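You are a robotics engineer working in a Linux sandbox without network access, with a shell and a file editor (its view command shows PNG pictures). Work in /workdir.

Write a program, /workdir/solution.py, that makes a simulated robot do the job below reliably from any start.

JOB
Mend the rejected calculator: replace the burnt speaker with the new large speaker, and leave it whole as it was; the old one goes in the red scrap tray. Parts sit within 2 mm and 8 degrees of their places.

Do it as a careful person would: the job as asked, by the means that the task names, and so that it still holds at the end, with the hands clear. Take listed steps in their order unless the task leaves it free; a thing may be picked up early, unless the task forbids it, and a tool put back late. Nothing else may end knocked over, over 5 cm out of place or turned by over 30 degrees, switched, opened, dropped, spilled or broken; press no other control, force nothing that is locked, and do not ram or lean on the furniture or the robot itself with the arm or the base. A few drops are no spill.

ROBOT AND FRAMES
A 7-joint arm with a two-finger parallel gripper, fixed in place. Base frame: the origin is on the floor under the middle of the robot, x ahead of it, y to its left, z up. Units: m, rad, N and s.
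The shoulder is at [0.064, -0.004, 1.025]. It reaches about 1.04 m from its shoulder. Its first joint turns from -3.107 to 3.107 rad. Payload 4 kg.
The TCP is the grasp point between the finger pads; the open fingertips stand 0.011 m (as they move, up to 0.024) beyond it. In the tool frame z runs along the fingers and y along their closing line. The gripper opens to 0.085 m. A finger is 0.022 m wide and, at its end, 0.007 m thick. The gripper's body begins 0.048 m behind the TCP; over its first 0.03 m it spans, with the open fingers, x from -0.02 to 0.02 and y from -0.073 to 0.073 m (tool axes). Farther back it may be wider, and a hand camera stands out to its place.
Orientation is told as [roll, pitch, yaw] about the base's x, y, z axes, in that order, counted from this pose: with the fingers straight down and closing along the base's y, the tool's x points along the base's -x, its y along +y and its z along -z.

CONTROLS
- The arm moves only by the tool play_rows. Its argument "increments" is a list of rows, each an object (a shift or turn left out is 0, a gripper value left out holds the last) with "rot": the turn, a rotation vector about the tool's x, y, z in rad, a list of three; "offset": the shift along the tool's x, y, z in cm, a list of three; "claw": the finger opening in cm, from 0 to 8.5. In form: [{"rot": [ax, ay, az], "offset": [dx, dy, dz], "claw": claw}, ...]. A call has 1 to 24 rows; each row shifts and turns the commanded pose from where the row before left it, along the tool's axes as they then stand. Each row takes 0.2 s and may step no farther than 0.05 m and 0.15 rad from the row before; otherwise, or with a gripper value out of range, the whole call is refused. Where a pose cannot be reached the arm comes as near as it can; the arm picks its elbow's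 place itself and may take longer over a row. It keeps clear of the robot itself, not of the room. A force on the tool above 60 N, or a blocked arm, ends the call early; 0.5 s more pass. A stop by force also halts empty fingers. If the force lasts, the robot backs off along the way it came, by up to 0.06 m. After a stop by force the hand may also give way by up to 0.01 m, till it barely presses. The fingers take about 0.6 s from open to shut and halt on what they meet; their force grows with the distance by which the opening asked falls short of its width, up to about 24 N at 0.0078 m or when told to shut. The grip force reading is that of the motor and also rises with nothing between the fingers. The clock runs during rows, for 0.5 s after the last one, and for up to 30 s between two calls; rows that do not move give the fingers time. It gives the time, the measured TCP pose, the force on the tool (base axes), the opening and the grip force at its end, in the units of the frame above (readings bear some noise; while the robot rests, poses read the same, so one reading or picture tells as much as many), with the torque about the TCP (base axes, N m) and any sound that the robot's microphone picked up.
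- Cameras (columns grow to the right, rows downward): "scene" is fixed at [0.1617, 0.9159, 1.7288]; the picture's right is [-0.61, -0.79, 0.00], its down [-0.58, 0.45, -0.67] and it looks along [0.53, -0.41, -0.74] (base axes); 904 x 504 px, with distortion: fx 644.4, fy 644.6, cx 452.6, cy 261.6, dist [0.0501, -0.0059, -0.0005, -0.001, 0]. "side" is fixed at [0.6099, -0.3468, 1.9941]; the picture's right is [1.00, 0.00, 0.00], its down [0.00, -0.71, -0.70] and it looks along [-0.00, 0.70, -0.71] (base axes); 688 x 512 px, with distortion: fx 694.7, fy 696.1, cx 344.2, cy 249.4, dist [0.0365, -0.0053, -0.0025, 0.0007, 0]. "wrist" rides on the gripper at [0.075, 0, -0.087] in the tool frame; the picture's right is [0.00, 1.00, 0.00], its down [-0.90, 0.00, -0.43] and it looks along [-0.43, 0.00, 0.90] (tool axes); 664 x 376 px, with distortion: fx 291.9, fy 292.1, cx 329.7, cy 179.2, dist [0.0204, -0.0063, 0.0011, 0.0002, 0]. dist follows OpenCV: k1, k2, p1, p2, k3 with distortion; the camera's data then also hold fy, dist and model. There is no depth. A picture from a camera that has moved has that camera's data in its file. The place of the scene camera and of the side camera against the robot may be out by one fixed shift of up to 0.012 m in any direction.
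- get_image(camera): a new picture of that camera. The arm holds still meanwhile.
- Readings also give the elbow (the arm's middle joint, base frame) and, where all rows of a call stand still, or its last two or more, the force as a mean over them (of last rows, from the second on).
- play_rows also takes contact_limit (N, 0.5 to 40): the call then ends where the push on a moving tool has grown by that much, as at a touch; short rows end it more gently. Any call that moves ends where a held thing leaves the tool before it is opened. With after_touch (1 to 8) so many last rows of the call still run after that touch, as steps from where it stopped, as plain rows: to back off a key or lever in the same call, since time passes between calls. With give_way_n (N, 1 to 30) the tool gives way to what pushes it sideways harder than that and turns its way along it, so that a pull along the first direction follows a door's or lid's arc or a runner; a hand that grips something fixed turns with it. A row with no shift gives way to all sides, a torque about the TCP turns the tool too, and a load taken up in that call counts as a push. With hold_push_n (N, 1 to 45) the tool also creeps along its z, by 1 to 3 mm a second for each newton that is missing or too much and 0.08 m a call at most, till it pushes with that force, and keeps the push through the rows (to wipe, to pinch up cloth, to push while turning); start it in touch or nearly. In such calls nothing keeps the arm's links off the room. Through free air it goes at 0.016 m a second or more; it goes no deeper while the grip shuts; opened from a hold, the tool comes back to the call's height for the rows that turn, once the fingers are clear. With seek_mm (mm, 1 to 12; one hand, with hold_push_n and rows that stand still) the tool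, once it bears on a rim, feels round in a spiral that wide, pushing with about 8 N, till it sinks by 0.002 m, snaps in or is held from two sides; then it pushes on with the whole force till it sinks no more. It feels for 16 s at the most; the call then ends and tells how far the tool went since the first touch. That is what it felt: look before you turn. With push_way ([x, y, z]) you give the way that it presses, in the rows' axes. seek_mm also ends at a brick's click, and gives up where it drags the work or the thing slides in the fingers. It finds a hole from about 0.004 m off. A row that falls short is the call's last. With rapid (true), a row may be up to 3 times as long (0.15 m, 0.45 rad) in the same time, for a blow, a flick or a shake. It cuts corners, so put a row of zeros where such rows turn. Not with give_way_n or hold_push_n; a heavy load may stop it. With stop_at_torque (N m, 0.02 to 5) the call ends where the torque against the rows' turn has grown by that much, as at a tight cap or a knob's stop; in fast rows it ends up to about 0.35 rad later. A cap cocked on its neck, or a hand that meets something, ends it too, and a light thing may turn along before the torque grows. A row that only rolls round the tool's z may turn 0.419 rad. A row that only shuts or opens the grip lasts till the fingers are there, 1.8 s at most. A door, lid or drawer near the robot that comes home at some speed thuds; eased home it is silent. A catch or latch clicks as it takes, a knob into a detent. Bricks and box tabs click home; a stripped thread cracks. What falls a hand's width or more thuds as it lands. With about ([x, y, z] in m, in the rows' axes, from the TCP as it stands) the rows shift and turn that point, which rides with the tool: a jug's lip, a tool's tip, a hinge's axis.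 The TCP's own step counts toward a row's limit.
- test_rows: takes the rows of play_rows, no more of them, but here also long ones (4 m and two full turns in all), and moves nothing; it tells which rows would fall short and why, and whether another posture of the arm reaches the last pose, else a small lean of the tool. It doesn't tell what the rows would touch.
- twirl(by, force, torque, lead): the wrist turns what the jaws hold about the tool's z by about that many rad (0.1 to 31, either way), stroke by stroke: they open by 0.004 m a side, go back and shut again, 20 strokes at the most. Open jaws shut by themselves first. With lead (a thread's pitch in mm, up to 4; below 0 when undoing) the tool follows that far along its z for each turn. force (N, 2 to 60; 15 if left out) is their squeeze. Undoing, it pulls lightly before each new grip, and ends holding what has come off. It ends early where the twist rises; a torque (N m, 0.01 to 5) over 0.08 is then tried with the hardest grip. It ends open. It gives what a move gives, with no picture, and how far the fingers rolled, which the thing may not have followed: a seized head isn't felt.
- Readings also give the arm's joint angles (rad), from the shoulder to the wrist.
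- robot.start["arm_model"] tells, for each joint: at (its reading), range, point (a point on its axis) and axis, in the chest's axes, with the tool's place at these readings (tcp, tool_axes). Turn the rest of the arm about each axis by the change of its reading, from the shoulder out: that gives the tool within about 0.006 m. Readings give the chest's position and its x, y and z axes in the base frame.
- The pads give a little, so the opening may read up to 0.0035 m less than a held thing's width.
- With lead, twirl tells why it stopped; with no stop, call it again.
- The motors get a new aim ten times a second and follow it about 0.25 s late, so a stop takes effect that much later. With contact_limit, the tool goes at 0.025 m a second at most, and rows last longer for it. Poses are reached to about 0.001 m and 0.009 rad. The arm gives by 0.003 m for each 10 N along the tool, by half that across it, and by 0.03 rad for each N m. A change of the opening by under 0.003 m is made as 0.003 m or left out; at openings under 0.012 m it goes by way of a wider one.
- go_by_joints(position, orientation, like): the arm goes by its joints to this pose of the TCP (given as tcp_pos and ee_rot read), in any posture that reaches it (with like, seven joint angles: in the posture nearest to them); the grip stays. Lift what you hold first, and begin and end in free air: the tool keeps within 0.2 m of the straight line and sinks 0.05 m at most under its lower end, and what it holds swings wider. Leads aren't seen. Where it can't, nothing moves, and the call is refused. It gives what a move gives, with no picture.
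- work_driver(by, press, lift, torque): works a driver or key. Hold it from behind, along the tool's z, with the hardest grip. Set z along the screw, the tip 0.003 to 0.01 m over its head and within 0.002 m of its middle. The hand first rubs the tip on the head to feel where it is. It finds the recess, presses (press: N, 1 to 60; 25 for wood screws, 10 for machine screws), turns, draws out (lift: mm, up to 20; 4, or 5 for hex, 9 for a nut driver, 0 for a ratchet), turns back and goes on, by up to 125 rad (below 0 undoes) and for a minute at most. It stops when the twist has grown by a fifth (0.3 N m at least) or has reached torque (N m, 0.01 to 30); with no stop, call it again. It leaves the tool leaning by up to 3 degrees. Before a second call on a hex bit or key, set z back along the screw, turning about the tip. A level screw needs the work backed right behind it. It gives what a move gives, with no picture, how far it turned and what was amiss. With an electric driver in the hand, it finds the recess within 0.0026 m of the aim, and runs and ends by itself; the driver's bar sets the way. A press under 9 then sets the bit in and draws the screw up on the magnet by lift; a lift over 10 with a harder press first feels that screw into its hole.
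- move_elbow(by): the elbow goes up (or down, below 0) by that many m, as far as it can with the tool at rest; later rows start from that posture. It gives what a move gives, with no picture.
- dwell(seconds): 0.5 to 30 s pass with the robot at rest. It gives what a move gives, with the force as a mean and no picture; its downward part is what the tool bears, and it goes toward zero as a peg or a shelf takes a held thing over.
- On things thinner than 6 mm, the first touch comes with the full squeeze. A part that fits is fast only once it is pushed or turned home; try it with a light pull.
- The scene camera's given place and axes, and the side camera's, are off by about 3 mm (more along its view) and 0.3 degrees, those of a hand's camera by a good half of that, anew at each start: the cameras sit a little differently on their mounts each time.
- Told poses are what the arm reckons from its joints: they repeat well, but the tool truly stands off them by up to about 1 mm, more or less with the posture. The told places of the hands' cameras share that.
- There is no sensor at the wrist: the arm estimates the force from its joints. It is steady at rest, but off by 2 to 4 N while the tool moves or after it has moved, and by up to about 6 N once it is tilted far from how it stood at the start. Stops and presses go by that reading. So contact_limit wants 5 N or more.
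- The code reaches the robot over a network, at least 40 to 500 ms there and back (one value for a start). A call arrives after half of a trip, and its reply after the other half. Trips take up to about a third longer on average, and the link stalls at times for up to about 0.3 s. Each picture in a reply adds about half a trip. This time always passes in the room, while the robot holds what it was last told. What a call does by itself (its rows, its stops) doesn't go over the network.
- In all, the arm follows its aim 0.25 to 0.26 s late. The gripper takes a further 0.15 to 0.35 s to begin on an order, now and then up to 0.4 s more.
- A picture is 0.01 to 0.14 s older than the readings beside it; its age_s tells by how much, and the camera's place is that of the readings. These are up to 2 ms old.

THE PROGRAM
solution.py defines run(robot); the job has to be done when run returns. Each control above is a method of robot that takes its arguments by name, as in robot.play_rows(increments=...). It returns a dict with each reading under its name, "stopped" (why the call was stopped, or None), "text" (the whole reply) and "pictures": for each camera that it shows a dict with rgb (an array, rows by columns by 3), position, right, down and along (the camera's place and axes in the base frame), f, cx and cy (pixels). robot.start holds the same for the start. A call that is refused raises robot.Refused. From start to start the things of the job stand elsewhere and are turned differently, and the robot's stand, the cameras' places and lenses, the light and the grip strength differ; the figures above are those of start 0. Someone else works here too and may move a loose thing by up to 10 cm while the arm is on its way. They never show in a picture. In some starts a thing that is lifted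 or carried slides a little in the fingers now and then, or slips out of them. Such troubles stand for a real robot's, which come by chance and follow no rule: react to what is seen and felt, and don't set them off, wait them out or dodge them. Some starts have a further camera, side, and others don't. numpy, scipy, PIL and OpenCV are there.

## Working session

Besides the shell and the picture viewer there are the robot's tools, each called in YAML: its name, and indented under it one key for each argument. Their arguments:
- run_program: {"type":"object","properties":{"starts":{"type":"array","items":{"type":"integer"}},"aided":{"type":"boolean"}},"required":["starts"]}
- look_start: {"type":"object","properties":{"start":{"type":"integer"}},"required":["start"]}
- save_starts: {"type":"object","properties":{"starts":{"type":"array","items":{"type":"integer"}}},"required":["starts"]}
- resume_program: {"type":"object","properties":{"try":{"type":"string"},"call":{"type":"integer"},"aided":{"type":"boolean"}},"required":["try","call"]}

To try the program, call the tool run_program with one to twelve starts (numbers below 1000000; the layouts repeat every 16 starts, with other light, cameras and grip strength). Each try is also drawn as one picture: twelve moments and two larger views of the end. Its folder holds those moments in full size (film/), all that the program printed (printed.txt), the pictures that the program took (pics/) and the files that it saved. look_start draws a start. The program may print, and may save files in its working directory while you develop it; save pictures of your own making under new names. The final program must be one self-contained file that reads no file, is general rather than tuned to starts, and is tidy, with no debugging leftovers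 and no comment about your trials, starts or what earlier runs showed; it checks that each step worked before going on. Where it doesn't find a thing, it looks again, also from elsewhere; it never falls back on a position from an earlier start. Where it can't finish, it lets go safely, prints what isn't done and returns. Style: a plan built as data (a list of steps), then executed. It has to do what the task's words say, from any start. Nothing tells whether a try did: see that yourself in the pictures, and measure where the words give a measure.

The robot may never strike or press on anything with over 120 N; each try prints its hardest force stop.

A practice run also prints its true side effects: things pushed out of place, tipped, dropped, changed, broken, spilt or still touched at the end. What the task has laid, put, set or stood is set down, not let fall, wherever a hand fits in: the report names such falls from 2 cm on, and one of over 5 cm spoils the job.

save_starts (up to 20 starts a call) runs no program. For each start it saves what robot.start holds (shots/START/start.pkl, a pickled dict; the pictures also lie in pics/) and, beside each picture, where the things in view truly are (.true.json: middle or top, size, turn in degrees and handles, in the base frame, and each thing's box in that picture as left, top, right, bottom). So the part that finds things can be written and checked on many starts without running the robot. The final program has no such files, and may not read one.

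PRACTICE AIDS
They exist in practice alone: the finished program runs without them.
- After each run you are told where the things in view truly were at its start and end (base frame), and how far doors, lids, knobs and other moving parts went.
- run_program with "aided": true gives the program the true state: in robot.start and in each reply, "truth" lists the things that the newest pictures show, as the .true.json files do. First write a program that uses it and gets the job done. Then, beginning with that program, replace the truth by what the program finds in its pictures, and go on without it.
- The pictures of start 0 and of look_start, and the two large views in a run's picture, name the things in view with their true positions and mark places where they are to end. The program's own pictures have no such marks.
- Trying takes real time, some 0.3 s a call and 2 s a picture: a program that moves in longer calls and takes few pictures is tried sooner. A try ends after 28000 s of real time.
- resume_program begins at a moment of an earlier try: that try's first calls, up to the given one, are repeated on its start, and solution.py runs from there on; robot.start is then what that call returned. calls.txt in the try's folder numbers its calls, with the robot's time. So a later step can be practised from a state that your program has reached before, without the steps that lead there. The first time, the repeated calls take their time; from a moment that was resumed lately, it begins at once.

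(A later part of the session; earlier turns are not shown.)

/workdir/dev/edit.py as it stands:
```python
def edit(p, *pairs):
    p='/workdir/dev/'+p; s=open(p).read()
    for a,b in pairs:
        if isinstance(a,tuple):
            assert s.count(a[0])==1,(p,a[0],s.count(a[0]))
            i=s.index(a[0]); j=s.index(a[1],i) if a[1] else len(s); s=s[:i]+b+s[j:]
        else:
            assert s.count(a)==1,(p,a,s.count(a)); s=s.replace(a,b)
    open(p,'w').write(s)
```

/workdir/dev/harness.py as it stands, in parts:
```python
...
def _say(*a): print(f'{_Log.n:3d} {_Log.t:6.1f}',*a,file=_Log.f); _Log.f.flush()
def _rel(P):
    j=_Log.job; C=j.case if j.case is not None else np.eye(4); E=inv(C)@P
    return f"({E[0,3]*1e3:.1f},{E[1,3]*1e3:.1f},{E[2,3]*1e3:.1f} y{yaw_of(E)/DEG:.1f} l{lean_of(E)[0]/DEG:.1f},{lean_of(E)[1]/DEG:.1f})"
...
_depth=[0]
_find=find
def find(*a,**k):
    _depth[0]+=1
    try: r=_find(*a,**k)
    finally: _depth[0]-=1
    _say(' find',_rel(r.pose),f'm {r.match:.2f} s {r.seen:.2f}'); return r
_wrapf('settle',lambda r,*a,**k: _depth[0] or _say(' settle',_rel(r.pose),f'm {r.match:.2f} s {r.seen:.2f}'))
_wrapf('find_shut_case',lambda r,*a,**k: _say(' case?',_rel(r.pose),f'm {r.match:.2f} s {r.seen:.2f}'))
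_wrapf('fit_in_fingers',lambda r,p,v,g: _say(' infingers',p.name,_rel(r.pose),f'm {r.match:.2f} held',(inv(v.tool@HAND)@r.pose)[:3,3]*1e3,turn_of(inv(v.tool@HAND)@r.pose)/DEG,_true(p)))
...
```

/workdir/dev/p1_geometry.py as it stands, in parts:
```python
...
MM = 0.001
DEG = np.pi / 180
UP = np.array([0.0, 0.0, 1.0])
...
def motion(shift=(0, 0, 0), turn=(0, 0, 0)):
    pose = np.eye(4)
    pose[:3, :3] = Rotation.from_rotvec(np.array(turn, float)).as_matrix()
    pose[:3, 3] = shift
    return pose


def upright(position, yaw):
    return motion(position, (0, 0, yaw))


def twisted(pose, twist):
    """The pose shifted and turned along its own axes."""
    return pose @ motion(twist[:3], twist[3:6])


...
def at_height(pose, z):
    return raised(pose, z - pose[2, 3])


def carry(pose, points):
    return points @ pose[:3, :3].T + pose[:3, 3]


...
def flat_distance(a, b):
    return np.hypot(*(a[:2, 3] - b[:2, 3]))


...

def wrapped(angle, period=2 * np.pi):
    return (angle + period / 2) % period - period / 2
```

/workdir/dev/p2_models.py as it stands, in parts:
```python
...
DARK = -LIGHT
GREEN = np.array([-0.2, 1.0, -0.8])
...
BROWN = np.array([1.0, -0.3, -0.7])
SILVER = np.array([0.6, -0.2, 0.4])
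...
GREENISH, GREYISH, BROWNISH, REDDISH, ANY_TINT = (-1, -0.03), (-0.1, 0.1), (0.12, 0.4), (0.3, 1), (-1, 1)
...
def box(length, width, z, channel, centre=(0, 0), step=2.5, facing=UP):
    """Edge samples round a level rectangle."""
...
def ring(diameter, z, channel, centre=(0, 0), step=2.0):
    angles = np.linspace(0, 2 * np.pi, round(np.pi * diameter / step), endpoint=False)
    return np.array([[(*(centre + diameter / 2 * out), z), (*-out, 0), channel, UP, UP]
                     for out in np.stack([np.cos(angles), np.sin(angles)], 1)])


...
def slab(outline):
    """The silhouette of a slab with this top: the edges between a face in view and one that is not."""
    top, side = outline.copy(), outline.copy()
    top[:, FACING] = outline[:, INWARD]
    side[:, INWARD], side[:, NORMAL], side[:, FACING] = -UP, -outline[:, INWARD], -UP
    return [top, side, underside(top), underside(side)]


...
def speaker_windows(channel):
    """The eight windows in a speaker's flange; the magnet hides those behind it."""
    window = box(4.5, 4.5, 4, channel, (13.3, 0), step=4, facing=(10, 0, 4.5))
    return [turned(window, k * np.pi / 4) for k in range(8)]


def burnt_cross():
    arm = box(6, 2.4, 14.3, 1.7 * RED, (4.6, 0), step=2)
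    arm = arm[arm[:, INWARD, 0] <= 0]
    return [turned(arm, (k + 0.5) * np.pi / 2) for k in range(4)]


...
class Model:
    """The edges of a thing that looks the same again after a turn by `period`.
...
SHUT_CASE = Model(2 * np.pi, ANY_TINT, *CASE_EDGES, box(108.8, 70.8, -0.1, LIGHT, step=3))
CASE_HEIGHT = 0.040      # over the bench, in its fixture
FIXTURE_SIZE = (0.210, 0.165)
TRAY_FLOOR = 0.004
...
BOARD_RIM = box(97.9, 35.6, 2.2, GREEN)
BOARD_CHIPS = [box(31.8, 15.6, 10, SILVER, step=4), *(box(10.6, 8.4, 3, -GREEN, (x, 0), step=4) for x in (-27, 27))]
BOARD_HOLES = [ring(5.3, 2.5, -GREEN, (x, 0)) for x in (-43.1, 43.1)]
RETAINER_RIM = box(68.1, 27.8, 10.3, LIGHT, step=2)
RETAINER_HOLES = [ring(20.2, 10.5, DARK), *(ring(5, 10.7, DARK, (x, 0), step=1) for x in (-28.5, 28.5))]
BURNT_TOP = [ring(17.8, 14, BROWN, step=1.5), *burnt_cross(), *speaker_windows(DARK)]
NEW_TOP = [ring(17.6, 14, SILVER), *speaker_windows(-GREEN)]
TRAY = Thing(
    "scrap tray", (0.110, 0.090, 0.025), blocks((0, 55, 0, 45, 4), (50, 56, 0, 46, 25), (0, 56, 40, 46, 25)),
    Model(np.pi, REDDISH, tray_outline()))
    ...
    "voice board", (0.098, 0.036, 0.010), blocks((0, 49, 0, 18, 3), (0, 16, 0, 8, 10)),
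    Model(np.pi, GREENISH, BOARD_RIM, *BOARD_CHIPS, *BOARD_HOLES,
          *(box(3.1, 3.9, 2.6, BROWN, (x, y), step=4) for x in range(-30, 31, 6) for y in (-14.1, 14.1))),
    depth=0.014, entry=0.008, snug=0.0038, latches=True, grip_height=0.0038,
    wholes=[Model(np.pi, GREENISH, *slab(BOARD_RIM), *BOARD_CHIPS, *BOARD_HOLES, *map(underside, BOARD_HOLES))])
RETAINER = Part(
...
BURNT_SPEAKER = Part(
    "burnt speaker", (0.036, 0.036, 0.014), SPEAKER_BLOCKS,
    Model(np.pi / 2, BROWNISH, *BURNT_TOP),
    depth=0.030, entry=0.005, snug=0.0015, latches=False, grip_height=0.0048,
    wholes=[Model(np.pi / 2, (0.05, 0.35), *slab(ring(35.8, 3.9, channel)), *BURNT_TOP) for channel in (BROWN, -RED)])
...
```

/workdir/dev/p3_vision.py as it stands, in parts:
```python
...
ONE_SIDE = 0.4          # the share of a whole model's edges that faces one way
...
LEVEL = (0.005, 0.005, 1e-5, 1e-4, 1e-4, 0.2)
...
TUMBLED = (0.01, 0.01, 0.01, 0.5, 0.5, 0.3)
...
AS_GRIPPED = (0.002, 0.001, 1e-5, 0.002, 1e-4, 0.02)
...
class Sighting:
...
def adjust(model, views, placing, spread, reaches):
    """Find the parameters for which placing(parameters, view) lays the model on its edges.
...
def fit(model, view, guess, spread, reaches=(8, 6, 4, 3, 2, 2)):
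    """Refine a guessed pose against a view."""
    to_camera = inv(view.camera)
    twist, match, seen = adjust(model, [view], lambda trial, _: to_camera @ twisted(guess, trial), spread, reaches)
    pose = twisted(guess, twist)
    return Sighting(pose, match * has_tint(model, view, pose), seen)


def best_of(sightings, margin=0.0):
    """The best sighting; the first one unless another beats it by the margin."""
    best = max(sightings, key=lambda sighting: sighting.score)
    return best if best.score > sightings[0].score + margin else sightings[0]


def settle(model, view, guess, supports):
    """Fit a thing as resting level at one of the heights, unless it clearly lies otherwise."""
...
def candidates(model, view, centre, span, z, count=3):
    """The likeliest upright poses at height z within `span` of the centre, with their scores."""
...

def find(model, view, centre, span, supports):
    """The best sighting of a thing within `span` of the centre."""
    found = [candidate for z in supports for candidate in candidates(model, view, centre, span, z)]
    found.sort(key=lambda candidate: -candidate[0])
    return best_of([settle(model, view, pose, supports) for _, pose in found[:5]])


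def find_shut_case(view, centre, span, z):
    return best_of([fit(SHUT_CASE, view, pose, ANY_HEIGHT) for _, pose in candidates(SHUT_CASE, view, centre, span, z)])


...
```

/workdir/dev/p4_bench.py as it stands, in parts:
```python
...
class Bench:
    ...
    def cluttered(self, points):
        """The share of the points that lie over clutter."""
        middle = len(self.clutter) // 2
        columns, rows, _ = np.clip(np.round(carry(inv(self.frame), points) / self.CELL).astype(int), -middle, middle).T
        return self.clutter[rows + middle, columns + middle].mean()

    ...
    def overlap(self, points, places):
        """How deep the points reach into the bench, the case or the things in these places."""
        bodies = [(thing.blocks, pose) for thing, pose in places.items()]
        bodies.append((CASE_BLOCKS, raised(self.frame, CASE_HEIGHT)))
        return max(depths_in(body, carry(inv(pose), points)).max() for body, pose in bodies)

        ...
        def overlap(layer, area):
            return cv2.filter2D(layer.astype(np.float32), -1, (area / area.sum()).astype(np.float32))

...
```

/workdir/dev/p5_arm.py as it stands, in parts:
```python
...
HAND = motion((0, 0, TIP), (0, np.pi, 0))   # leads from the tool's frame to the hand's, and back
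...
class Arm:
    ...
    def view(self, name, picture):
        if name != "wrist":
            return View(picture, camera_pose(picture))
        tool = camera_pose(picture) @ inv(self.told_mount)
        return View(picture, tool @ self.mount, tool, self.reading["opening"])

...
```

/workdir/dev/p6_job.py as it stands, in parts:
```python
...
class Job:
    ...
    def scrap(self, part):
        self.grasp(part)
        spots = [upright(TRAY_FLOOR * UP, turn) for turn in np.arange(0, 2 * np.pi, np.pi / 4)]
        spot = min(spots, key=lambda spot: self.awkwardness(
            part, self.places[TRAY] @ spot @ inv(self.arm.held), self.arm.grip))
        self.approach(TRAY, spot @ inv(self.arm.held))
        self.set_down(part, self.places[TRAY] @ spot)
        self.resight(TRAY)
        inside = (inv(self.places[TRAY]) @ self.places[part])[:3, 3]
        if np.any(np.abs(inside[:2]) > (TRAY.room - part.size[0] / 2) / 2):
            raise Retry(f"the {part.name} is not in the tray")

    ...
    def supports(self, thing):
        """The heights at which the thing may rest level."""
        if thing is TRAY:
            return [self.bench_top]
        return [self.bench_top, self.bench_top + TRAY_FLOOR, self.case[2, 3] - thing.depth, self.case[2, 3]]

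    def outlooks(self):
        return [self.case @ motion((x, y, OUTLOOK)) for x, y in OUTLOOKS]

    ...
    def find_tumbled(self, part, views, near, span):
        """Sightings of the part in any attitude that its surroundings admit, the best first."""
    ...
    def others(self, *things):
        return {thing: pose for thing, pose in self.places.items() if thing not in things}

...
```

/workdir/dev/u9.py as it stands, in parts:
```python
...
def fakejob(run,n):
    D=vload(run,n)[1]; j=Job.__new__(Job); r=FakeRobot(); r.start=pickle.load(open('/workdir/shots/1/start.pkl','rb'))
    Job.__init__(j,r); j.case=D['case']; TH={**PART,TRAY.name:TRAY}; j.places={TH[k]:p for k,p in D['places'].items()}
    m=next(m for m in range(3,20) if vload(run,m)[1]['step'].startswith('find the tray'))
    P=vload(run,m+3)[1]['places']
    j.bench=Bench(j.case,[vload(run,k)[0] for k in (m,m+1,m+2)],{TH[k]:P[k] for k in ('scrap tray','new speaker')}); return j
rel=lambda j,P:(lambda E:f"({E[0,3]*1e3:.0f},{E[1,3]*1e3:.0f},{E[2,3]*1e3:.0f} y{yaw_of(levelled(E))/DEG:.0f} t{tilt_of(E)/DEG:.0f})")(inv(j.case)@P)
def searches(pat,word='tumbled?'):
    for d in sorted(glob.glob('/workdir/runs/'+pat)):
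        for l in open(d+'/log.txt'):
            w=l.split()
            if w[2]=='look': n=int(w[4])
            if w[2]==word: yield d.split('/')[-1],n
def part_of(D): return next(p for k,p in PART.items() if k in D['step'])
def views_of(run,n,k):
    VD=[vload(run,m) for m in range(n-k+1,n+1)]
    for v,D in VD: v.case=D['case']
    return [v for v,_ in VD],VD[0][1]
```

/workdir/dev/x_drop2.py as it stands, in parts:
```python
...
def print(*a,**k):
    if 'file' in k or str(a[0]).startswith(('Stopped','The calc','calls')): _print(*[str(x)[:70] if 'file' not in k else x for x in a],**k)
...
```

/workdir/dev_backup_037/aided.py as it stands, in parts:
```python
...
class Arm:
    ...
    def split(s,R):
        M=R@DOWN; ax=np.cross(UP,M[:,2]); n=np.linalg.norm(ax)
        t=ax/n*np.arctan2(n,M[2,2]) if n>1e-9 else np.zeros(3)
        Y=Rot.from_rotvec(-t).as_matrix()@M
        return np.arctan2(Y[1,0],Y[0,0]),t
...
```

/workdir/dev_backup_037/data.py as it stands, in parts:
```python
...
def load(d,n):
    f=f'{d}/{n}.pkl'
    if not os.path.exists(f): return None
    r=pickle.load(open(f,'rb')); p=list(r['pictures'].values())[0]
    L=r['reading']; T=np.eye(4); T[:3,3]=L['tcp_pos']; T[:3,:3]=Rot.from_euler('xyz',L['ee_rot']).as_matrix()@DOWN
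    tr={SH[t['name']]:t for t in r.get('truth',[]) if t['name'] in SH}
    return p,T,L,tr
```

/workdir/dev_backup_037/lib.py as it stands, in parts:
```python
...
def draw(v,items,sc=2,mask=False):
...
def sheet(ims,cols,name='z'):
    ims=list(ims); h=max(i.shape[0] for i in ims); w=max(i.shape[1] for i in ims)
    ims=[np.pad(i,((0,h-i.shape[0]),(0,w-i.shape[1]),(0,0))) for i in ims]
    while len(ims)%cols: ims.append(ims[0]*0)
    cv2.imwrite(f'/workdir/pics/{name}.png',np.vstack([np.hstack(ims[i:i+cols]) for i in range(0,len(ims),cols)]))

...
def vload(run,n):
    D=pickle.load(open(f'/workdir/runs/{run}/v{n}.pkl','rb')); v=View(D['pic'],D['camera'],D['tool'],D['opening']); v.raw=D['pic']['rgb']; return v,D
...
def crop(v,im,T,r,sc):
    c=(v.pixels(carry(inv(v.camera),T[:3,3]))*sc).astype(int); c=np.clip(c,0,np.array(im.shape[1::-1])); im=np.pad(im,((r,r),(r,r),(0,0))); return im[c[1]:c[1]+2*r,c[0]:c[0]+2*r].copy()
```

```bash
cd /workdir; cat > dev/w1.py <<'E'
exec(open('/workdir/dev/u9.py').read())
run='039_start5'; ims=[]
j=fakejob(run,27)
for n in (27,33,32):
    v,D=vload(run,n)
    for z in (-30,-36):
        for yaw in (42,):
            g=j.case@motion((0,0.001,z*MM),(0,0,yaw*DEG))
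            s=fit(BURNT_SPEAKER.model,v,g,LEVEL); print(n,z,rel(j,s.pose),round(s.match,2),round(s.seen,2))
            ims.append(crop(v,draw(v,[(BURNT_SPEAKER.model,s.pose)],sc=4),s.pose,220,4))
    s=find(BURNT_SPEAKER.model,v,j.case[:2,3],0.13,j.supports(BURNT_SPEAKER)); print('find',rel(j,s.pose),s.match)
sheet(ims,2)
E
python3 dev/w1.py
```

```text
27 -30 (0,2,-30 y42 t0) 0.66 0.96
27 -36 (2,4,-36 y42 t0) 0.71 0.96
find (2,4,-36 y132 t0) 0.7281461552936194
33 -30 (-0,1,-30 y42 t0) 0.66 0.96
33 -36 (2,3,-36 y42 t0) 0.7 0.96
find (3,5,-40 y132 t0) 0.7100194521145426
32 -30 (0,2,-30 y42 t0) 0.8 0.86
32 -36 (3,4,-36 y42 t0) 0.77 0.88
find (0,2,-30 y42 t0) 0.7978131548058773
```

View /workdir/pics/z.png

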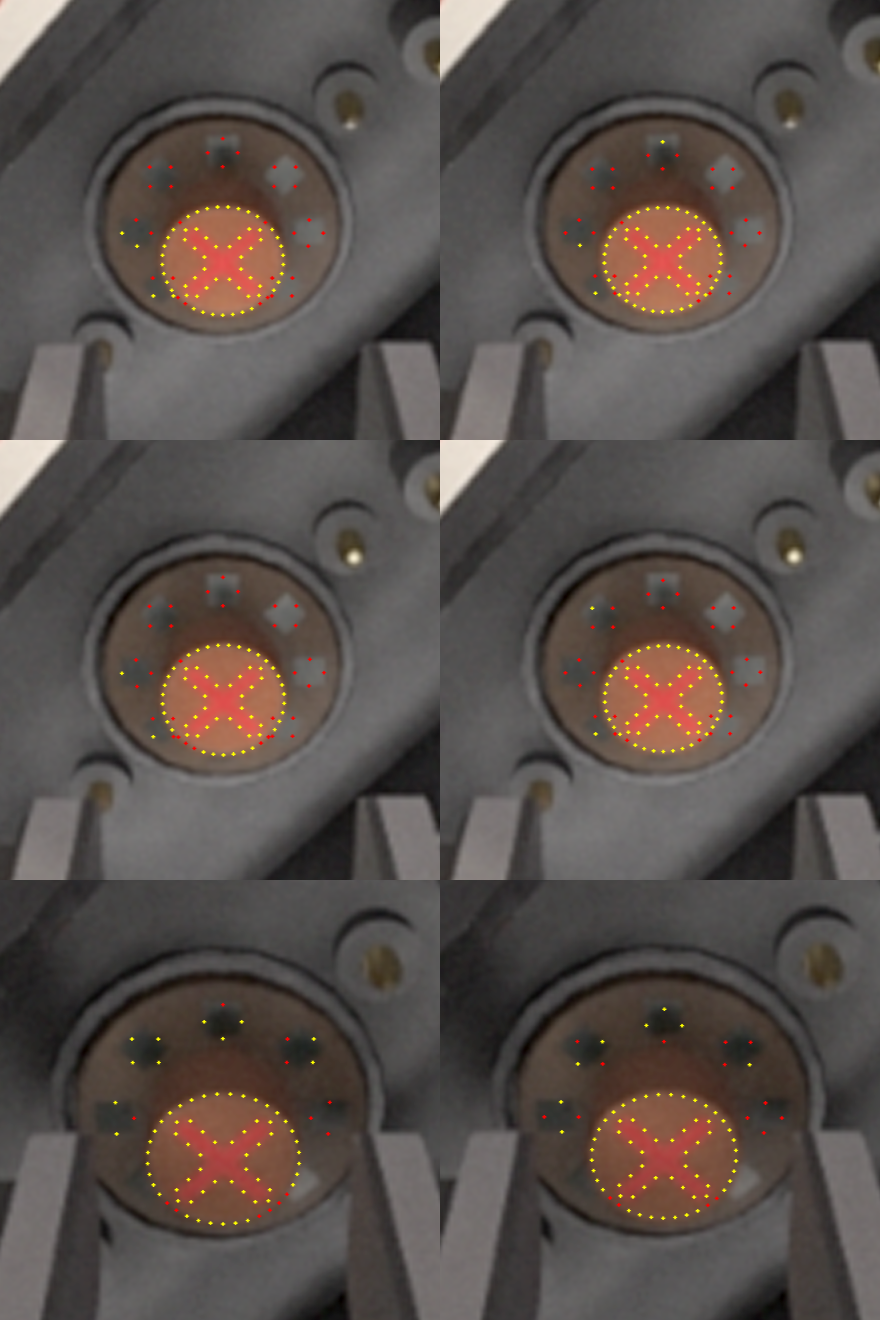

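```bash
cd /workdir; cat > dev/w2.py <<'E'
exec(open('/workdir/dev/u9.py').read())
variants={'dark':DARK,'-brown':-BROWN,'sum':DARK-BROWN,'half':0.5*DARK-BROWN,'h2':DARK-0.5*BROWN}
M={k:Model(np.pi/2,BROWNISH,ring(17.8, 14, BROWN, step=1.5), *burnt_cross(), *speaker_windows(c)) for k,c in variants.items()}
res={'case':[],'tray':[],'held':[]}
for pat in ('036*','037*','039*'):
  for d in sorted(glob.glob('/workdir/runs/'+pat)):
    run=d.split('/')[-1]; step=''; k=0
    for l in open(d+'/log.txt'):
        w=l.split()
        if w[2]=='STEP': step=l
        if w[2]=='look' and 'lay the burnt' in step and k<7:
            k+=1; v,D=vload(run,int(w[4]))
            if D['part']: g=v.tool@HAND@D['held']; s=[fit(m,v,g,AS_GRIPPED) for m in M.values()]; key='held'
            else:
                g=D['places']['burnt speaker']; s=[fit(m,v,g,LEVEL) for m in M.values()]; key='case' if flat_distance(g,D['case'])<0.05 else 'tray'
            if max(x.score for x in s)>0.5: res[key].append([x.match for x in s])
print(list(M))
for k,r in res.items():
    r=np.array(r); print(k,len(r),'min',r.min(0),'10%',np.percentile(r,10,axis=0),'med',np.median(r,0))
E
python3 dev/w2.py
```

```text
['dark', '-brown', 'sum', 'half', 'h2']
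case 62 min [0.67 0.74 0.73 0.75 0.71] 10% [0.79 0.76 0.84 0.81 0.82] med [0.86 0.84 0.89 0.88 0.88]
tray 57 min [0.8  0.76 0.79 0.8  0.8 ] 10% [0.84 0.8  0.83 0.83 0.84] med [0.91 0.86 0.9  0.89 0.91]
held 72 min [0.48 0.46 0.49 0.47 0.49] 10% [0.51 0.49 0.52 0.52 0.51] med [0.56 0.54 0.57 0.56 0.56]
```

```bash
cd /workdir; python3 - <<'E'
exec(open('/workdir/dev/edit.py').read())
edit('p2_models.py',("*speaker_windows(DARK)]","*speaker_windows(DARK - BROWN)]"))
edit('p3_vision.py',(("def find(model, view, centre, span, supports):","def find_shut_case"),'''def find(model, view, centre, span, heights, supports):
    """The best sighting of a thing within `span` of the centre; supports(pose) tells what it may rest on there."""
    found = [candidate for z in heights for candidate in candidates(model, view, centre, span, z)]
    found.sort(key=lambda candidate: -candidate[0])
    return best_of([settle(model, view, pose, supports(pose)) for _, pose in found[:5]])


'''))
E
grep -n "supports\|find(" dev/p6_job.py
```

```text
94:            sighting = best_of([find(thing.model, view, view.tool[:2, 3], 0.3, [self.bench_top]) for view in views])
151:    def supports(self, thing):
176:            sighting = find(thing.model, views[-1], hand[:2, 3], 0.25, self.supports(thing))
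211:        sighting = settle(thing.model, view, last, self.supports(thing))
213:            sighting = best_of([sighting, find(thing.model, view, last[:2, 3], 0.13, self.supports(thing))], 0.03)
```

```bash
cd /workdir; python3 - <<'E'
exec(open('/workdir/dev/edit.py').read())
edit('p3_vision.py',(("def find(model, view, centre, span, heights, supports):","def find_shut_case"),''))
edit('p1_geometry.py',("def wrapped(angle",'''def is_over(pose, centre, size):
    return np.all(np.abs((inv(centre) @ pose)[:2, 3]) < np.divide(size, 2))


def wrapped(angle'''))
edit('p2_models.py',("CASE_HEIGHT = 0.040      # over the bench, in its fixture\n","CASE_SIZE = (0.150, 0.125)\nCASE_HEIGHT = 0.040      # over the bench, in its fixture\n"))
edit('p6_job.py',
("best_of([find(thing.model, view, view.tool[:2, 3], 0.3, [self.bench_top]) for view in views])","best_of([self.find(thing, view, view.tool, 0.3) for view in views])"),
(("    def supports(self, thing):","    def outlooks"),'''    def supports(self, thing, pose):
        """The heights at which the thing may rest level in about this place."""
        if thing is not TRAY and is_over(pose, self.case, CASE_SIZE):
            return [self.case[2, 3] - thing.depth, self.case[2, 3]]
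        if TRAY in self.others(thing) and is_over(pose, self.places[TRAY], TRAY.room):
            return [self.bench_top + TRAY_FLOOR]
        return [self.bench_top]

    def find(self, thing, view, near, span):
        """The best sighting of an upright thing within `span` of a place."""
        found = [candidate for z in {self.bench_top, *self.supports(thing, self.case)}
                 for candidate in candidates(thing.model, view, near[:2, 3], span, z)]
        found.sort(key=lambda candidate: -candidate[0])
        return best_of([settle(thing.model, view, pose, self.supports(thing, pose)) for _, pose in found[:5]])

'''),
("find(thing.model, views[-1], hand[:2, 3], 0.25, self.supports(thing))","self.find(thing, views[-1], hand, 0.25)"),
("settle(thing.model, view, last, self.supports(thing))","settle(thing.model, view, last, self.supports(thing, last))"),
("best_of([sighting, find(thing.model, view, last[:2, 3], 0.13, self.supports(thing))], 0.03)","best_of([sighting, self.find(thing, view, last, 0.13)], margin=0.03)"),
("""        inside = (inv(self.places[TRAY]) @ self.places[part])[:3, 3]
        if np.any(np.abs(inside[:2]) > (TRAY.room - part.size[0] / 2) / 2):
""","""        if not is_over(self.places[part], self.places[TRAY], TRAY.room - part.size[0] / 2):
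"""))
edit('harness.py',("""_find=find
def find(*a,**k):""","""_find=Job.find
def find(*a,**k):"""),("    _say(' find',_rel(r.pose),f'm {r.match:.2f} s {r.seen:.2f}'); return r\n","    _say(' find',_rel(r.pose),f'm {r.match:.2f} s {r.seen:.2f}'); return r\nJob.find=find\n"))
E
cat > dev/w3.py <<'E'
exec(open('/workdir/dev/u9.py').read())
# all inspect events
out=[]
for run,n in searches('039*','inspect'):
    vs,D=views_of(run,n,3); part=part_of(D)
    if run=='039_start5' and (n<110 or n>200): continue
    j=fakejob(run,n); tr=vload(run,n)[1]['truth'].get(part.name)
    near=at_height(vs[0].tool@HAND,j.case[2,3]-0.02)
    t0=time.time(); S=j.find_tumbled(part,vs,near,0.02)
    print(run,n,part.name[:3],'TRUE',tr and (rel(j,upright(tr['centre'],tr['yaw']*DEG)),tr.get('tilt')),f'{time.time()-t0:.0f}s')
    for s in S[:4]: print('      ',rel(j,s.pose),f'sc {s.score:.2f} ev {s.evidence:.2f} seen {s.seen:.2f} cl {j.bench.cluttered(carry(s.pose,part.points)):.2f}')
E
python3 dev/w3.py
```

```text
039_start0 40 new TRUE ('(114,-79,-32 y-36 t0)', 180) 12s
       (114,-79,-24 y114 t174) sc 0.83 ev 0.22 seen 0.49 cl 0.00
       (114,-79,-24 y83 t174) sc 0.82 ev 0.21 seen 0.49 cl 0.00
       (114,-79,-24 y45 t174) sc 0.82 ev 0.21 seen 0.49 cl 0.00
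       (114,-79,-24 y106 t174) sc 0.82 ev 0.21 seen 0.49 cl 0.00
039_start0 50 new TRUE ('(274,-74,-28 y-78 t0)', 130) 12s
       (276,-79,-23 y-135 t129) sc 0.87 ev 0.24 seen 0.49 cl 0.00
       (276,-79,-23 y-147 t130) sc 0.86 ev 0.23 seen 0.49 cl 0.00
       (276,-79,-23 y-134 t130) sc 0.86 ev 0.23 seen 0.49 cl 0.00
       (276,-79,-23 y24 t130) sc 0.86 ev 0.23 seen 0.49 cl 0.00
039_start0 68 ret TRUE ('(39,-16,-4 y-11 t0)', 31) 10s
       (42,-17,-8 y169 t32) sc 0.89 ev 0.35 seen 0.71 cl 0.00
       (42,-17,-8 y-11 t32) sc 0.89 ev 0.35 seen 0.71 cl 0.00
039_start0 81 ret TRUE None 14s
       (9,205,-22 y-174 t55) sc 0.50 ev 0.06 seen 0.60 cl 0.61
       (16,206,-22 y-174 t55) sc 0.50 ev 0.06 seen 0.60 cl 0.60
       (10,233,-19 y48 t110) sc 0.00 ev -0.21 seen 0.54 cl 0.53
       (13,200,-14 y-36 t96) sc 0.00 ev -0.23 seen 0.57 cl 0.24
039_start0 84 ret TRUE None 30s
       (-170,-9,-26 y-180 t71) sc 0.43 ev 0.02 seen 0.60 cl 0.00
       (-170,-9,-26 y-180 t71) sc 0.43 ev 0.02 seen 0.60 cl 0.00
       (-170,1,-23 y0 t109) sc 0.43 ev 0.02 seen 0.60 cl 0.00
       (-163,1,-23 y0 t109) sc 0.37 ev -0.02 seen 0.60 cl 0.00
039_start0 87 ret TRUE None 27s
       (-149,-57,-29 y90 t61) sc 0.43 ev 0.02 seen 0.60 cl 0.00
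       (-149,-58,-29 y90 t60) sc 0.43 ev 0.02 seen 0.60 cl 0.00
       (-149,-39,-29 y90 t60) sc 0.42 ev 0.01 seen 0.60 cl 0.00
       (-180,-38,-29 y-89 t3) sc 0.30 ev -0.07 seen 0.71 cl 0.00
039_start1 48 ret TRUE ('(-36,13,0 y-12 t0)', 16) 14s
       (-37,14,-6 y-12 t16) sc 0.92 ev 0.37 seen 0.71 cl 0.00
       (-37,14,-6 y-12 t16) sc 0.92 ev 0.37 seen 0.71 cl 0.00
       (-37,14,-6 y168 t16) sc 0.92 ev 0.37 seen 0.71 cl 0.00
       (-18,10,-11 y168 t16) sc 0.41 ev 0.01 seen 0.71 cl 0.00
039_start2 44 new TRUE ('(19,-19,-18 y145 t0)', 140) 12s
       (16,-14,-10 y57 t133) sc 0.76 ev 0.18 seen 0.49 cl 0.00
       (16,-14,-10 y-165 t133) sc 0.75 ev 0.18 seen 0.49 cl 0.00
       (16,-14,-10 y83 t133) sc 0.75 ev 0.18 seen 0.49 cl 0.00
       (16,-14,-10 y93 t133) sc 0.75 ev 0.18 seen 0.49 cl 0.00
039_start2 54 new TRUE ('(155,-74,-28 y93 t0)', 130) 12s
       (156,-68,-23 y-42 t129) sc 0.88 ev 0.24 seen 0.49 cl 0.00
       (156,-68,-23 y56 t129) sc 0.88 ev 0.24 seen 0.49 cl 0.00
       (156,-68,-23 y-58 t129) sc 0.88 ev 0.24 seen 0.49 cl 0.00
       (156,-68,-23 y-1 t129) sc 0.88 ev 0.24 seen 0.49 cl 0.00
039_start2 64 new TRUE ('(159,-86,-32 y101 t0)', 180) 12s
       (159,-87,-24 y-165 t175) sc 0.78 ev 0.19 seen 0.49 cl 0.00
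       (159,-87,-24 y165 t175) sc 0.78 ev 0.19 seen 0.49 cl 0.00
       (159,-87,-24 y-44 t176) sc 0.77 ev 0.19 seen 0.49 cl 0.00
       (159,-87,-24 y165 t175) sc 0.77 ev 0.19 seen 0.49 cl 0.00
039_start2 74 new TRUE ('(159,-72,-28 y82 t0)', 130) 13s
       (163,-76,-22 y-174 t129) sc 0.91 ev 0.26 seen 0.49 cl 0.00
       (163,-76,-22 y-164 t129) sc 0.90 ev 0.25 seen 0.49 cl 0.00
       (163,-76,-22 y-89 t129) sc 0.90 ev 0.25 seen 0.49 cl 0.00
       (163,-76,-22 y-108 t129) sc 0.90 ev 0.25 seen 0.49 cl 0.00
039_start2 87 ret TRUE ('(-41,16,-2 y-25 t0)', 35) 9s
       (-39,17,3 y155 t144) sc 0.84 ev 0.32 seen 0.71 cl 0.00
       (-45,16,-5 y-25 t36) sc 0.83 ev 0.31 seen 0.71 cl 0.00
       (-45,16,-5 y17 t36) sc 0.42 ev 0.01 seen 0.65 cl 0.00
039_start2 100 ret TRUE None 13s
       (16,207,-22 y-174 t61) sc 0.62 ev 0.13 seen 0.60 cl 0.68
       (15,205,-21 y-175 t84) sc 0.55 ev 0.08 seen 0.54 cl 0.64
       (-3,235,-19 y-87 t98) sc 0.15 ev -0.15 seen 0.60 cl 0.36
       (2,230,-15 y-160 t47) sc 0.00 ev -0.26 seen 0.65 cl 0.57
039_start2 103 ret TRUE None 10s
       (-2,238,-20 y-95 t84) sc 0.16 ev -0.14 seen 0.60 cl 0.35
039_start3 46 new TRUE ('(33,-13,-19 y-174 t0)', 149) 12s
       (32,-16,-11 y149 t148) sc 0.74 ev 0.18 seen 0.48 cl 0.00
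       (32,-16,-11 y167 t148) sc 0.74 ev 0.18 seen 0.48 cl 0.00
       (32,-16,-11 y-150 t148) sc 0.73 ev 0.17 seen 0.48 cl 0.00
       (32,-16,-11 y-169 t148) sc 0.73 ev 0.17 seen 0.48 cl 0.00
039_start3 62 ret TRUE ('(1,6,-15 y-2 t0)', 26) 13s
       (1,9,-10 y-2 t152) sc 0.88 ev 0.35 seen 0.71 cl 0.00
       (1,13,-8 y-2 t130) sc 0.52 ev 0.08 seen 0.71 cl 0.00
       (-12,8,-19 y178 t15) sc 0.48 ev 0.05 seen 0.70 cl 0.00
       (11,5,-9 y-2 t165) sc 0.48 ev 0.05 seen 0.71 cl 0.00
039_start3 69 ret TRUE ('(-0,3,-15 y3 t0)', 26) 14s
       (0,6,-10 y3 t152) sc 0.85 ev 0.32 seen 0.71 cl 0.00
       (0,10,-8 y3 t130) sc 0.54 ev 0.10 seen 0.71 cl 0.00
       (21,9,-4 y3 t77) sc 0.43 ev 0.02 seen 0.58 cl 0.00
       (21,6,-4 y3 t61) sc 0.43 ev 0.02 seen 0.63 cl 0.00
039_start3 79 ret TRUE ('(173,-90,-26 y-38 t0)', 90) 31s
       (170,-93,-25 y142 t90) sc 0.88 ev 0.27 seen 0.56 cl 0.00
       (177,-85,-25 y-38 t90) sc 0.86 ev 0.26 seen 0.56 cl 0.00
       (170,-93,-25 y-38 t90) sc 0.86 ev 0.26 seen 0.56 cl 0.00
       (170,-93,-25 y142 t90) sc 0.86 ev 0.26 seen 0.56 cl 0.00
039_start5 110 bur TRUE ('(-1,1,-21 y-48 t0)', 0) 24s
       (-1,1,-29 y132 t1) sc 0.69 ev 0.34 seen 1.17 cl 0.00
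       (-1,1,-29 y132 t1) sc 0.69 ev 0.34 seen 1.17 cl 0.00
039_start5 114 bur TRUE ('(-1,1,-21 y-48 t0)', 0) 23s
       (-1,1,-29 y-138 t1) sc 0.68 ev 0.32 seen 1.17 cl 0.00
       (-1,1,-29 y-138 t1) sc 0.67 ev 0.32 seen 1.17 cl 0.00
       (-1,1,-29 y-48 t1) sc 0.67 ev 0.32 seen 1.17 cl 0.00
039_start5 120 bur TRUE ('(-1,1,-21 y-48 t0)', 0) 23s
       (-1,1,-28 y132 t1) sc 0.65 ev 0.30 seen 1.17 cl 0.00
       (-1,1,-28 y-48 t1) sc 0.65 ev 0.30 seen 1.17 cl 0.00
039_start5 146 ret TRUE ('(-38,16,-3 y-20 t0)', 29) 12s
       (-41,16,-8 y160 t30) sc 0.90 ev 0.36 seen 0.71 cl 0.00
       (-41,16,-8 y-20 t30) sc 0.90 ev 0.36 seen 0.71 cl 0.00
       (-35,13,-12 y160 t29) sc 0.47 ev 0.05 seen 0.71 cl 0.00
       (-41,15,-8 y-160 t30) sc 0.40 ev -0.00 seen 0.65 cl 0.00
039_start5 153 ret TRUE ('(-0,-4,-13 y-9 t0)', 25) 13s
       (0,-6,-10 y171 t156) sc 0.80 ev 0.29 seen 0.71 cl 0.00
       (0,-10,-8 y171 t129) sc 0.48 ev 0.05 seen 0.65 cl 0.00
       (-13,-5,-8 y172 t153) sc 0.48 ev 0.06 seen 0.71 cl 0.00
       (13,-9,-10 y171 t153) sc 0.46 ev 0.04 seen 0.71 cl 0.00
039_start5 180 ret TRUE ('(168,-72,-24 y-145 t0)', 90) 32s
       (165,-69,-25 y35 t89) sc 0.82 ev 0.22 seen 0.54 cl 0.00
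       (165,-69,-25 y35 t89) sc 0.81 ev 0.22 seen 0.54 cl 0.00
       (171,-78,-25 y-145 t91) sc 0.81 ev 0.22 seen 0.54 cl 0.00
       (165,-69,-25 y35 t89) sc 0.81 ev 0.22 seen 0.54 cl 0.00
039_start5 199 ret TRUE ('(167,-73,-24 y-145 t0)', 90) 32s
       (165,-69,-25 y35 t90) sc 0.89 ev 0.26 seen 0.54 cl 0.00
       (171,-78,-25 y35 t90) sc 0.88 ev 0.26 seen 0.54 cl 0.00
       (165,-69,-25 y35 t90) sc 0.88 ev 0.26 seen 0.54 cl 0.00
       (165,-69,-25 y35 t90) sc 0.88 ev 0.26 seen 0.54 cl 0.00
039_start8 45 ret TRUE ('(41,-17,-4 y-6 t0)', 31) 10s
       (42,-17,-9 y174 t31) sc 0.82 ev 0.30 seen 0.71 cl 0.00
       (37,-17,0 y-6 t149) sc 0.78 ev 0.27 seen 0.71 cl 0.00
       (42,-17,-9 y174 t31) sc 0.78 ev 0.27 seen 0.71 cl 0.00
       (37,-17,0 y-6 t149) sc 0.78 ev 0.27 seen 0.71 cl 0.00
039_start8 56 ret TRUE ('(-1,16,-17 y5 t0)', 37) 16s
       (-2,24,-12 y5 t121) sc 0.70 ev 0.16 seen 0.52 cl 0.00
       (-19,13,-17 y-175 t60) sc 0.54 ev 0.07 seen 0.51 cl 0.00
       (-2,11,-20 y-176 t47) sc 0.52 ev 0.08 seen 0.68 cl 0.00
039_start8 87 voi TRUE ('(3,20,-14 y-0 t0)', 39) 10s
       (1,18,-17 y-0 t132) sc 0.57 ev 0.09 seen 0.53 cl 0.00
```

```bash
cd /workdir; cat > dev/w4.py <<'E'
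exec(open('/workdir/dev/u9.py').read())
ims=[]
for run,n,rolls in (('039_start8',56,(37,-37,143,-143)),('039_start8',87,(39,-39,141,-141))):
    vs,D=views_of(run,n,3); part=part_of(D); j=fakejob(run,n); tr=vload(run,n)[1]['truth'].get(part.name)
    best=None
    for r in rolls:
        g=upright(tr['centre'],tr['yaw']*DEG)@motion(turn=(r*DEG,0,0))@motion(-part.size[2]/2*UP)
        m=part.wholes[0]
        tw,match,seen=adjust(m,vs,lambda t,v: inv(v.camera)@twisted(g,t),TUMBLED,(6,4,3,2,2))
        s=Sighting(twisted(g,tw),match,seen/ONE_SIDE); print(run,n,r,rel(j,g),'->',rel(j,s.pose),f'sc {s.score:.2f} ev {s.evidence:.2f} seen {s.seen:.2f}', 'ovl',j.bench.overlap(carry(s.pose,part.points),j.others(part)))
        if r==rolls[0]: best=s
    ims+=[crop(v,draw(v,[(m,best.pose)],sc=2),best.pose,190,2) for v in vs]
sheet(ims,3)
E
python3 dev/w4.py
```

```text
039_start8 56 37 (-1,19,-21 y5 t37) -> (-2,17,-25 y5 t25) sc 0.40 ev -0.00 seen 0.66 ovl 0.008035827873142375
039_start8 56 -37 (-1,13,-21 y5 t37) -> (-3,13,-21 y5 t39) sc 0.75 ev 0.23 seen 0.66 ovl 0.0011649308824135327
039_start8 56 143 (-1,19,-13 y5 t143) -> (-3,19,-13 y5 t141) sc 0.76 ev 0.24 seen 0.66 ovl 0.0009750735020415055
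039_start8 56 -143 (-1,13,-13 y5 t143) -> (-1,13,-15 y5 t156) sc 0.39 ev -0.00 seen 0.66 ovl 0.007927399144627915
039_start8 87 39 (3,23,-18 y-0 t39) -> (2,20,-16 y-0 t46) sc 0.22 ev -0.13 seen 0.76 ovl 0.007975280543411999
039_start8 87 -39 (3,17,-18 y-0 t39) -> (1,16,-18 y-0 t47) sc 0.54 ev 0.10 seen 0.75 ovl 0.0012729224393151217
039_start8 87 141 (3,23,-10 y-0 t141) -> (2,20,-15 y0 t123) sc 0.31 ev -0.05 seen 0.50 ovl 0.002794848352823497
039_start8 87 -141 (3,17,-10 y-0 t141) -> (3,19,-12 y-0 t137) sc 0.20 ev -0.12 seen 0.59 ovl 0.007650353924221075
```

View /workdir/pics/z.png

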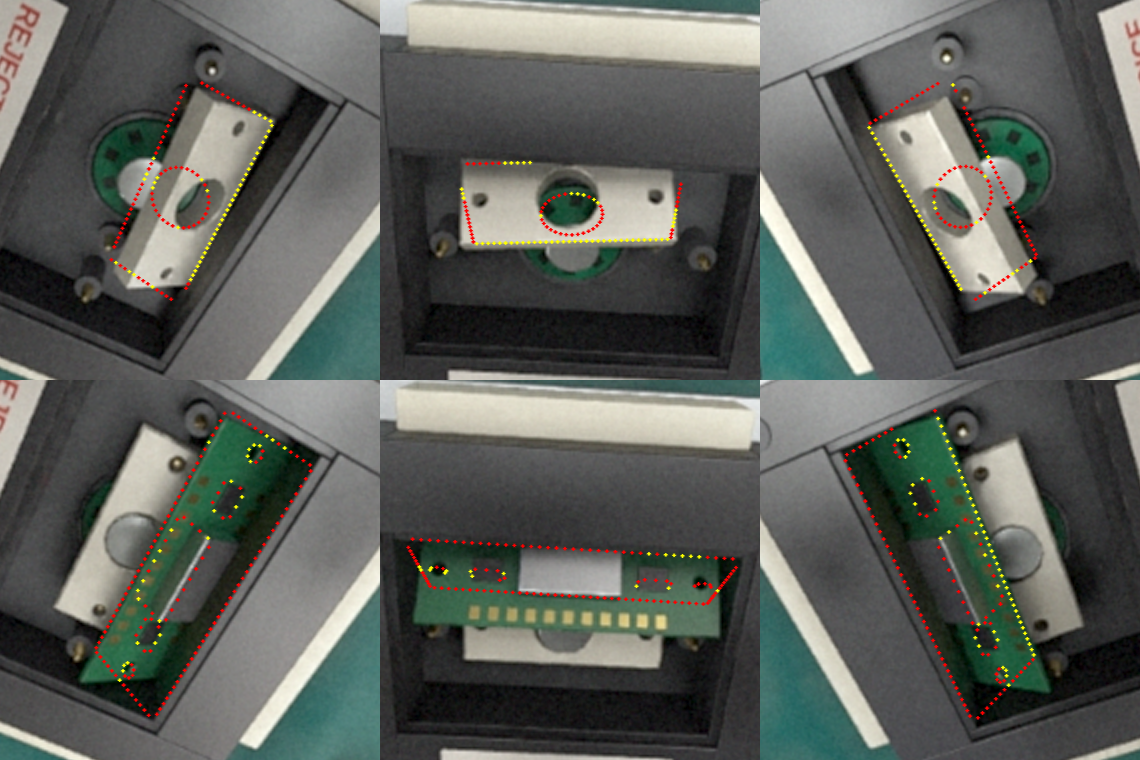

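```bash
cd /workdir; python3 - <<'E'
exec(open('/workdir/dev/edit.py').read())
edit('p2_models.py',
("""BOARD_CHIPS = [box(31.8, 15.6, 10, SILVER, step=4), *(box(10.6, 8.4, 3, -GREEN, (x, 0), step=4) for x in (-27, 27))]
""","""BOARD_TOP = [box(31.8, 15.6, 10, SILVER, step=4), *(box(10.6, 8.4, 3, -GREEN, (x, 0), step=4) for x in (-27, 27)),
             *(box(3.1, 3.9, 2.6, BROWN, (x, y), step=4) for x in range(-30, 31, 6) for y in (-14.1, 14.1))]
"""),
("""    Model(np.pi, GREENISH, BOARD_RIM, *BOARD_CHIPS, *BOARD_HOLES,
          *(box(3.1, 3.9, 2.6, BROWN, (x, y), step=4) for x in range(-30, 31, 6) for y in (-14.1, 14.1))),
""","""    Model(np.pi, GREENISH, BOARD_RIM, *BOARD_TOP, *BOARD_HOLES),
"""),
("*slab(BOARD_RIM), *BOARD_CHIPS,","*slab(BOARD_RIM), *BOARD_TOP,"))
E
python3 dev/w4.py; python3 - <<'E'
import pickle
S=pickle.load(open('/workdir/dev/tumbleset.pkl','rb')); print(len(S)); print(S[0])
E
cat dev/u6.py
```

```text
039_start8 56 37 (-1,19,-21 y5 t37) -> (-2,17,-25 y5 t25) sc 0.40 ev -0.00 seen 0.66 ovl 0.008035827873142375
039_start8 56 -37 (-1,13,-21 y5 t37) -> (-3,13,-21 y5 t39) sc 0.75 ev 0.23 seen 0.66 ovl 0.0011649308824135327
039_start8 56 143 (-1,19,-13 y5 t143) -> (-3,19,-13 y5 t141) sc 0.76 ev 0.24 seen 0.66 ovl 0.0009750735020415055
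039_start8 56 -143 (-1,13,-13 y5 t143) -> (-1,13,-15 y5 t156) sc 0.39 ev -0.00 seen 0.66 ovl 0.007927399144627915
039_start8 87 39 (3,23,-18 y-0 t39) -> (2,21,-16 y-0 t47) sc 0.18 ev -0.20 seen 0.93 ovl 0.006984474045159993
039_start8 87 -39 (3,17,-18 y-0 t39) -> (1,16,-18 y-0 t47) sc 0.47 ev 0.07 seen 0.95 ovl 0.0013358303511133152
039_start8 87 141 (3,23,-10 y-0 t141) -> (2,20,-15 y0 t123) sc 0.26 ev -0.04 seen 0.42 ovl 0.002794848352823497
039_start8 87 -141 (3,17,-10 y-0 t141) -> (3,19,-12 y-0 t137) sc 0.20 ev -0.10 seen 0.51 ovl 0.007650353924221075
69
('023_start0', 41, 'burnt speaker', {'name': 'burnt speaker', 'centre': [0.633, 0.38, 0.776], 'size': [0.036, 0.036, 0.014], 'yaw': 116.0, 'tilt': 131, 'foot_top_z': [0.752, 0.799]})
exec(open('/workdir/dev/lib.py').read())
import time
S=pickle.load(open('/workdir/dev/tumbleset.pkl','rb')); SEEDS=pickle.load(open('/workdir/dev/seeds.pkl','rb'))
PART={p.name:p for p in (HATCH,BOARD,RETAINER,BURNT_SPEAKER,NEW_SPEAKER)}
def load_case(i):
    run,n,name,t=S[i]; VD=[vload(run,m) for m in range(n-4,n+1)]; views=[v for v,_ in VD]; D=VD[0][1]; part=PART[name]
    near=at_height(views[0].tool@HAND,D['case'][2,3]-0.032)
    for v in views: v.case=D['case']
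    return part,views,D,near,t
if len(sys.argv)>1:
 for i in eval(sys.argv[1]):
    part,views,D,near,t=load_case(i); t0=time.time()
    s=find_tumbled(part,views,near[:3,3],[raised(levelled(p),0.003) for p in SEEDS[i][0][:3]])
    tilt=tilt_of(s.pose)/DEG
    d=t and np.round((carry(s.pose,part.size[2]/2*UP)-t['centre'])*1e3).astype(int)
    ok=t and norm(d)<4 and abs(tilt-t['tilt'])<12
    print(i,part.name[:3],f'm{s.match:.2f} s{s.seen:.2f} {tilt:.0f}/{t and t["tilt"]}','' if ok else d,f'{time.time()-t0:.0f}s',end=' | ',flush=True)
```

```bash
cd /workdir; python3 - <<'E'
exec(open('/workdir/dev/edit.py').read())
edit('p2_models.py',
("""BOARD_TOP = [box(31.8, 15.6, 10, SILVER, step=4), *(box(10.6, 8.4, 3, -GREEN, (x, 0), step=4) for x in (-27, 27)),
             *(box(3.1, 3.9, 2.6, BROWN, (x, y), step=4) for x in range(-30, 31, 6) for y in (-14.1, 14.1))]
""","""BOARD_CHIPS = [box(31.8, 15.6, 10, SILVER, step=4), *(box(10.6, 8.4, 3, -GREEN, (x, 0), step=4) for x in (-27, 27))]
"""),
("""    Model(np.pi, GREENISH, BOARD_RIM, *BOARD_TOP, *BOARD_HOLES),
""","""    Model(np.pi, GREENISH, BOARD_RIM, *BOARD_CHIPS, *BOARD_HOLES,
          *(box(3.1, 3.9, 2.6, BROWN, (x, y), step=4) for x in range(-30, 31, 6) for y in (-14.1, 14.1))),
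"""),
("*slab(BOARD_RIM), *BOARD_TOP,","*slab(BOARD_RIM), *BOARD_CHIPS,"))
E
sed -i 's/if r==rolls\[0\]/if r==rolls[1]/; s/sc=2),best.pose,190,2)/sc=3),best.pose,270,3)/' dev/w4.py; python3 dev/w4.py >/dev/null
```

```text
(no output)
```

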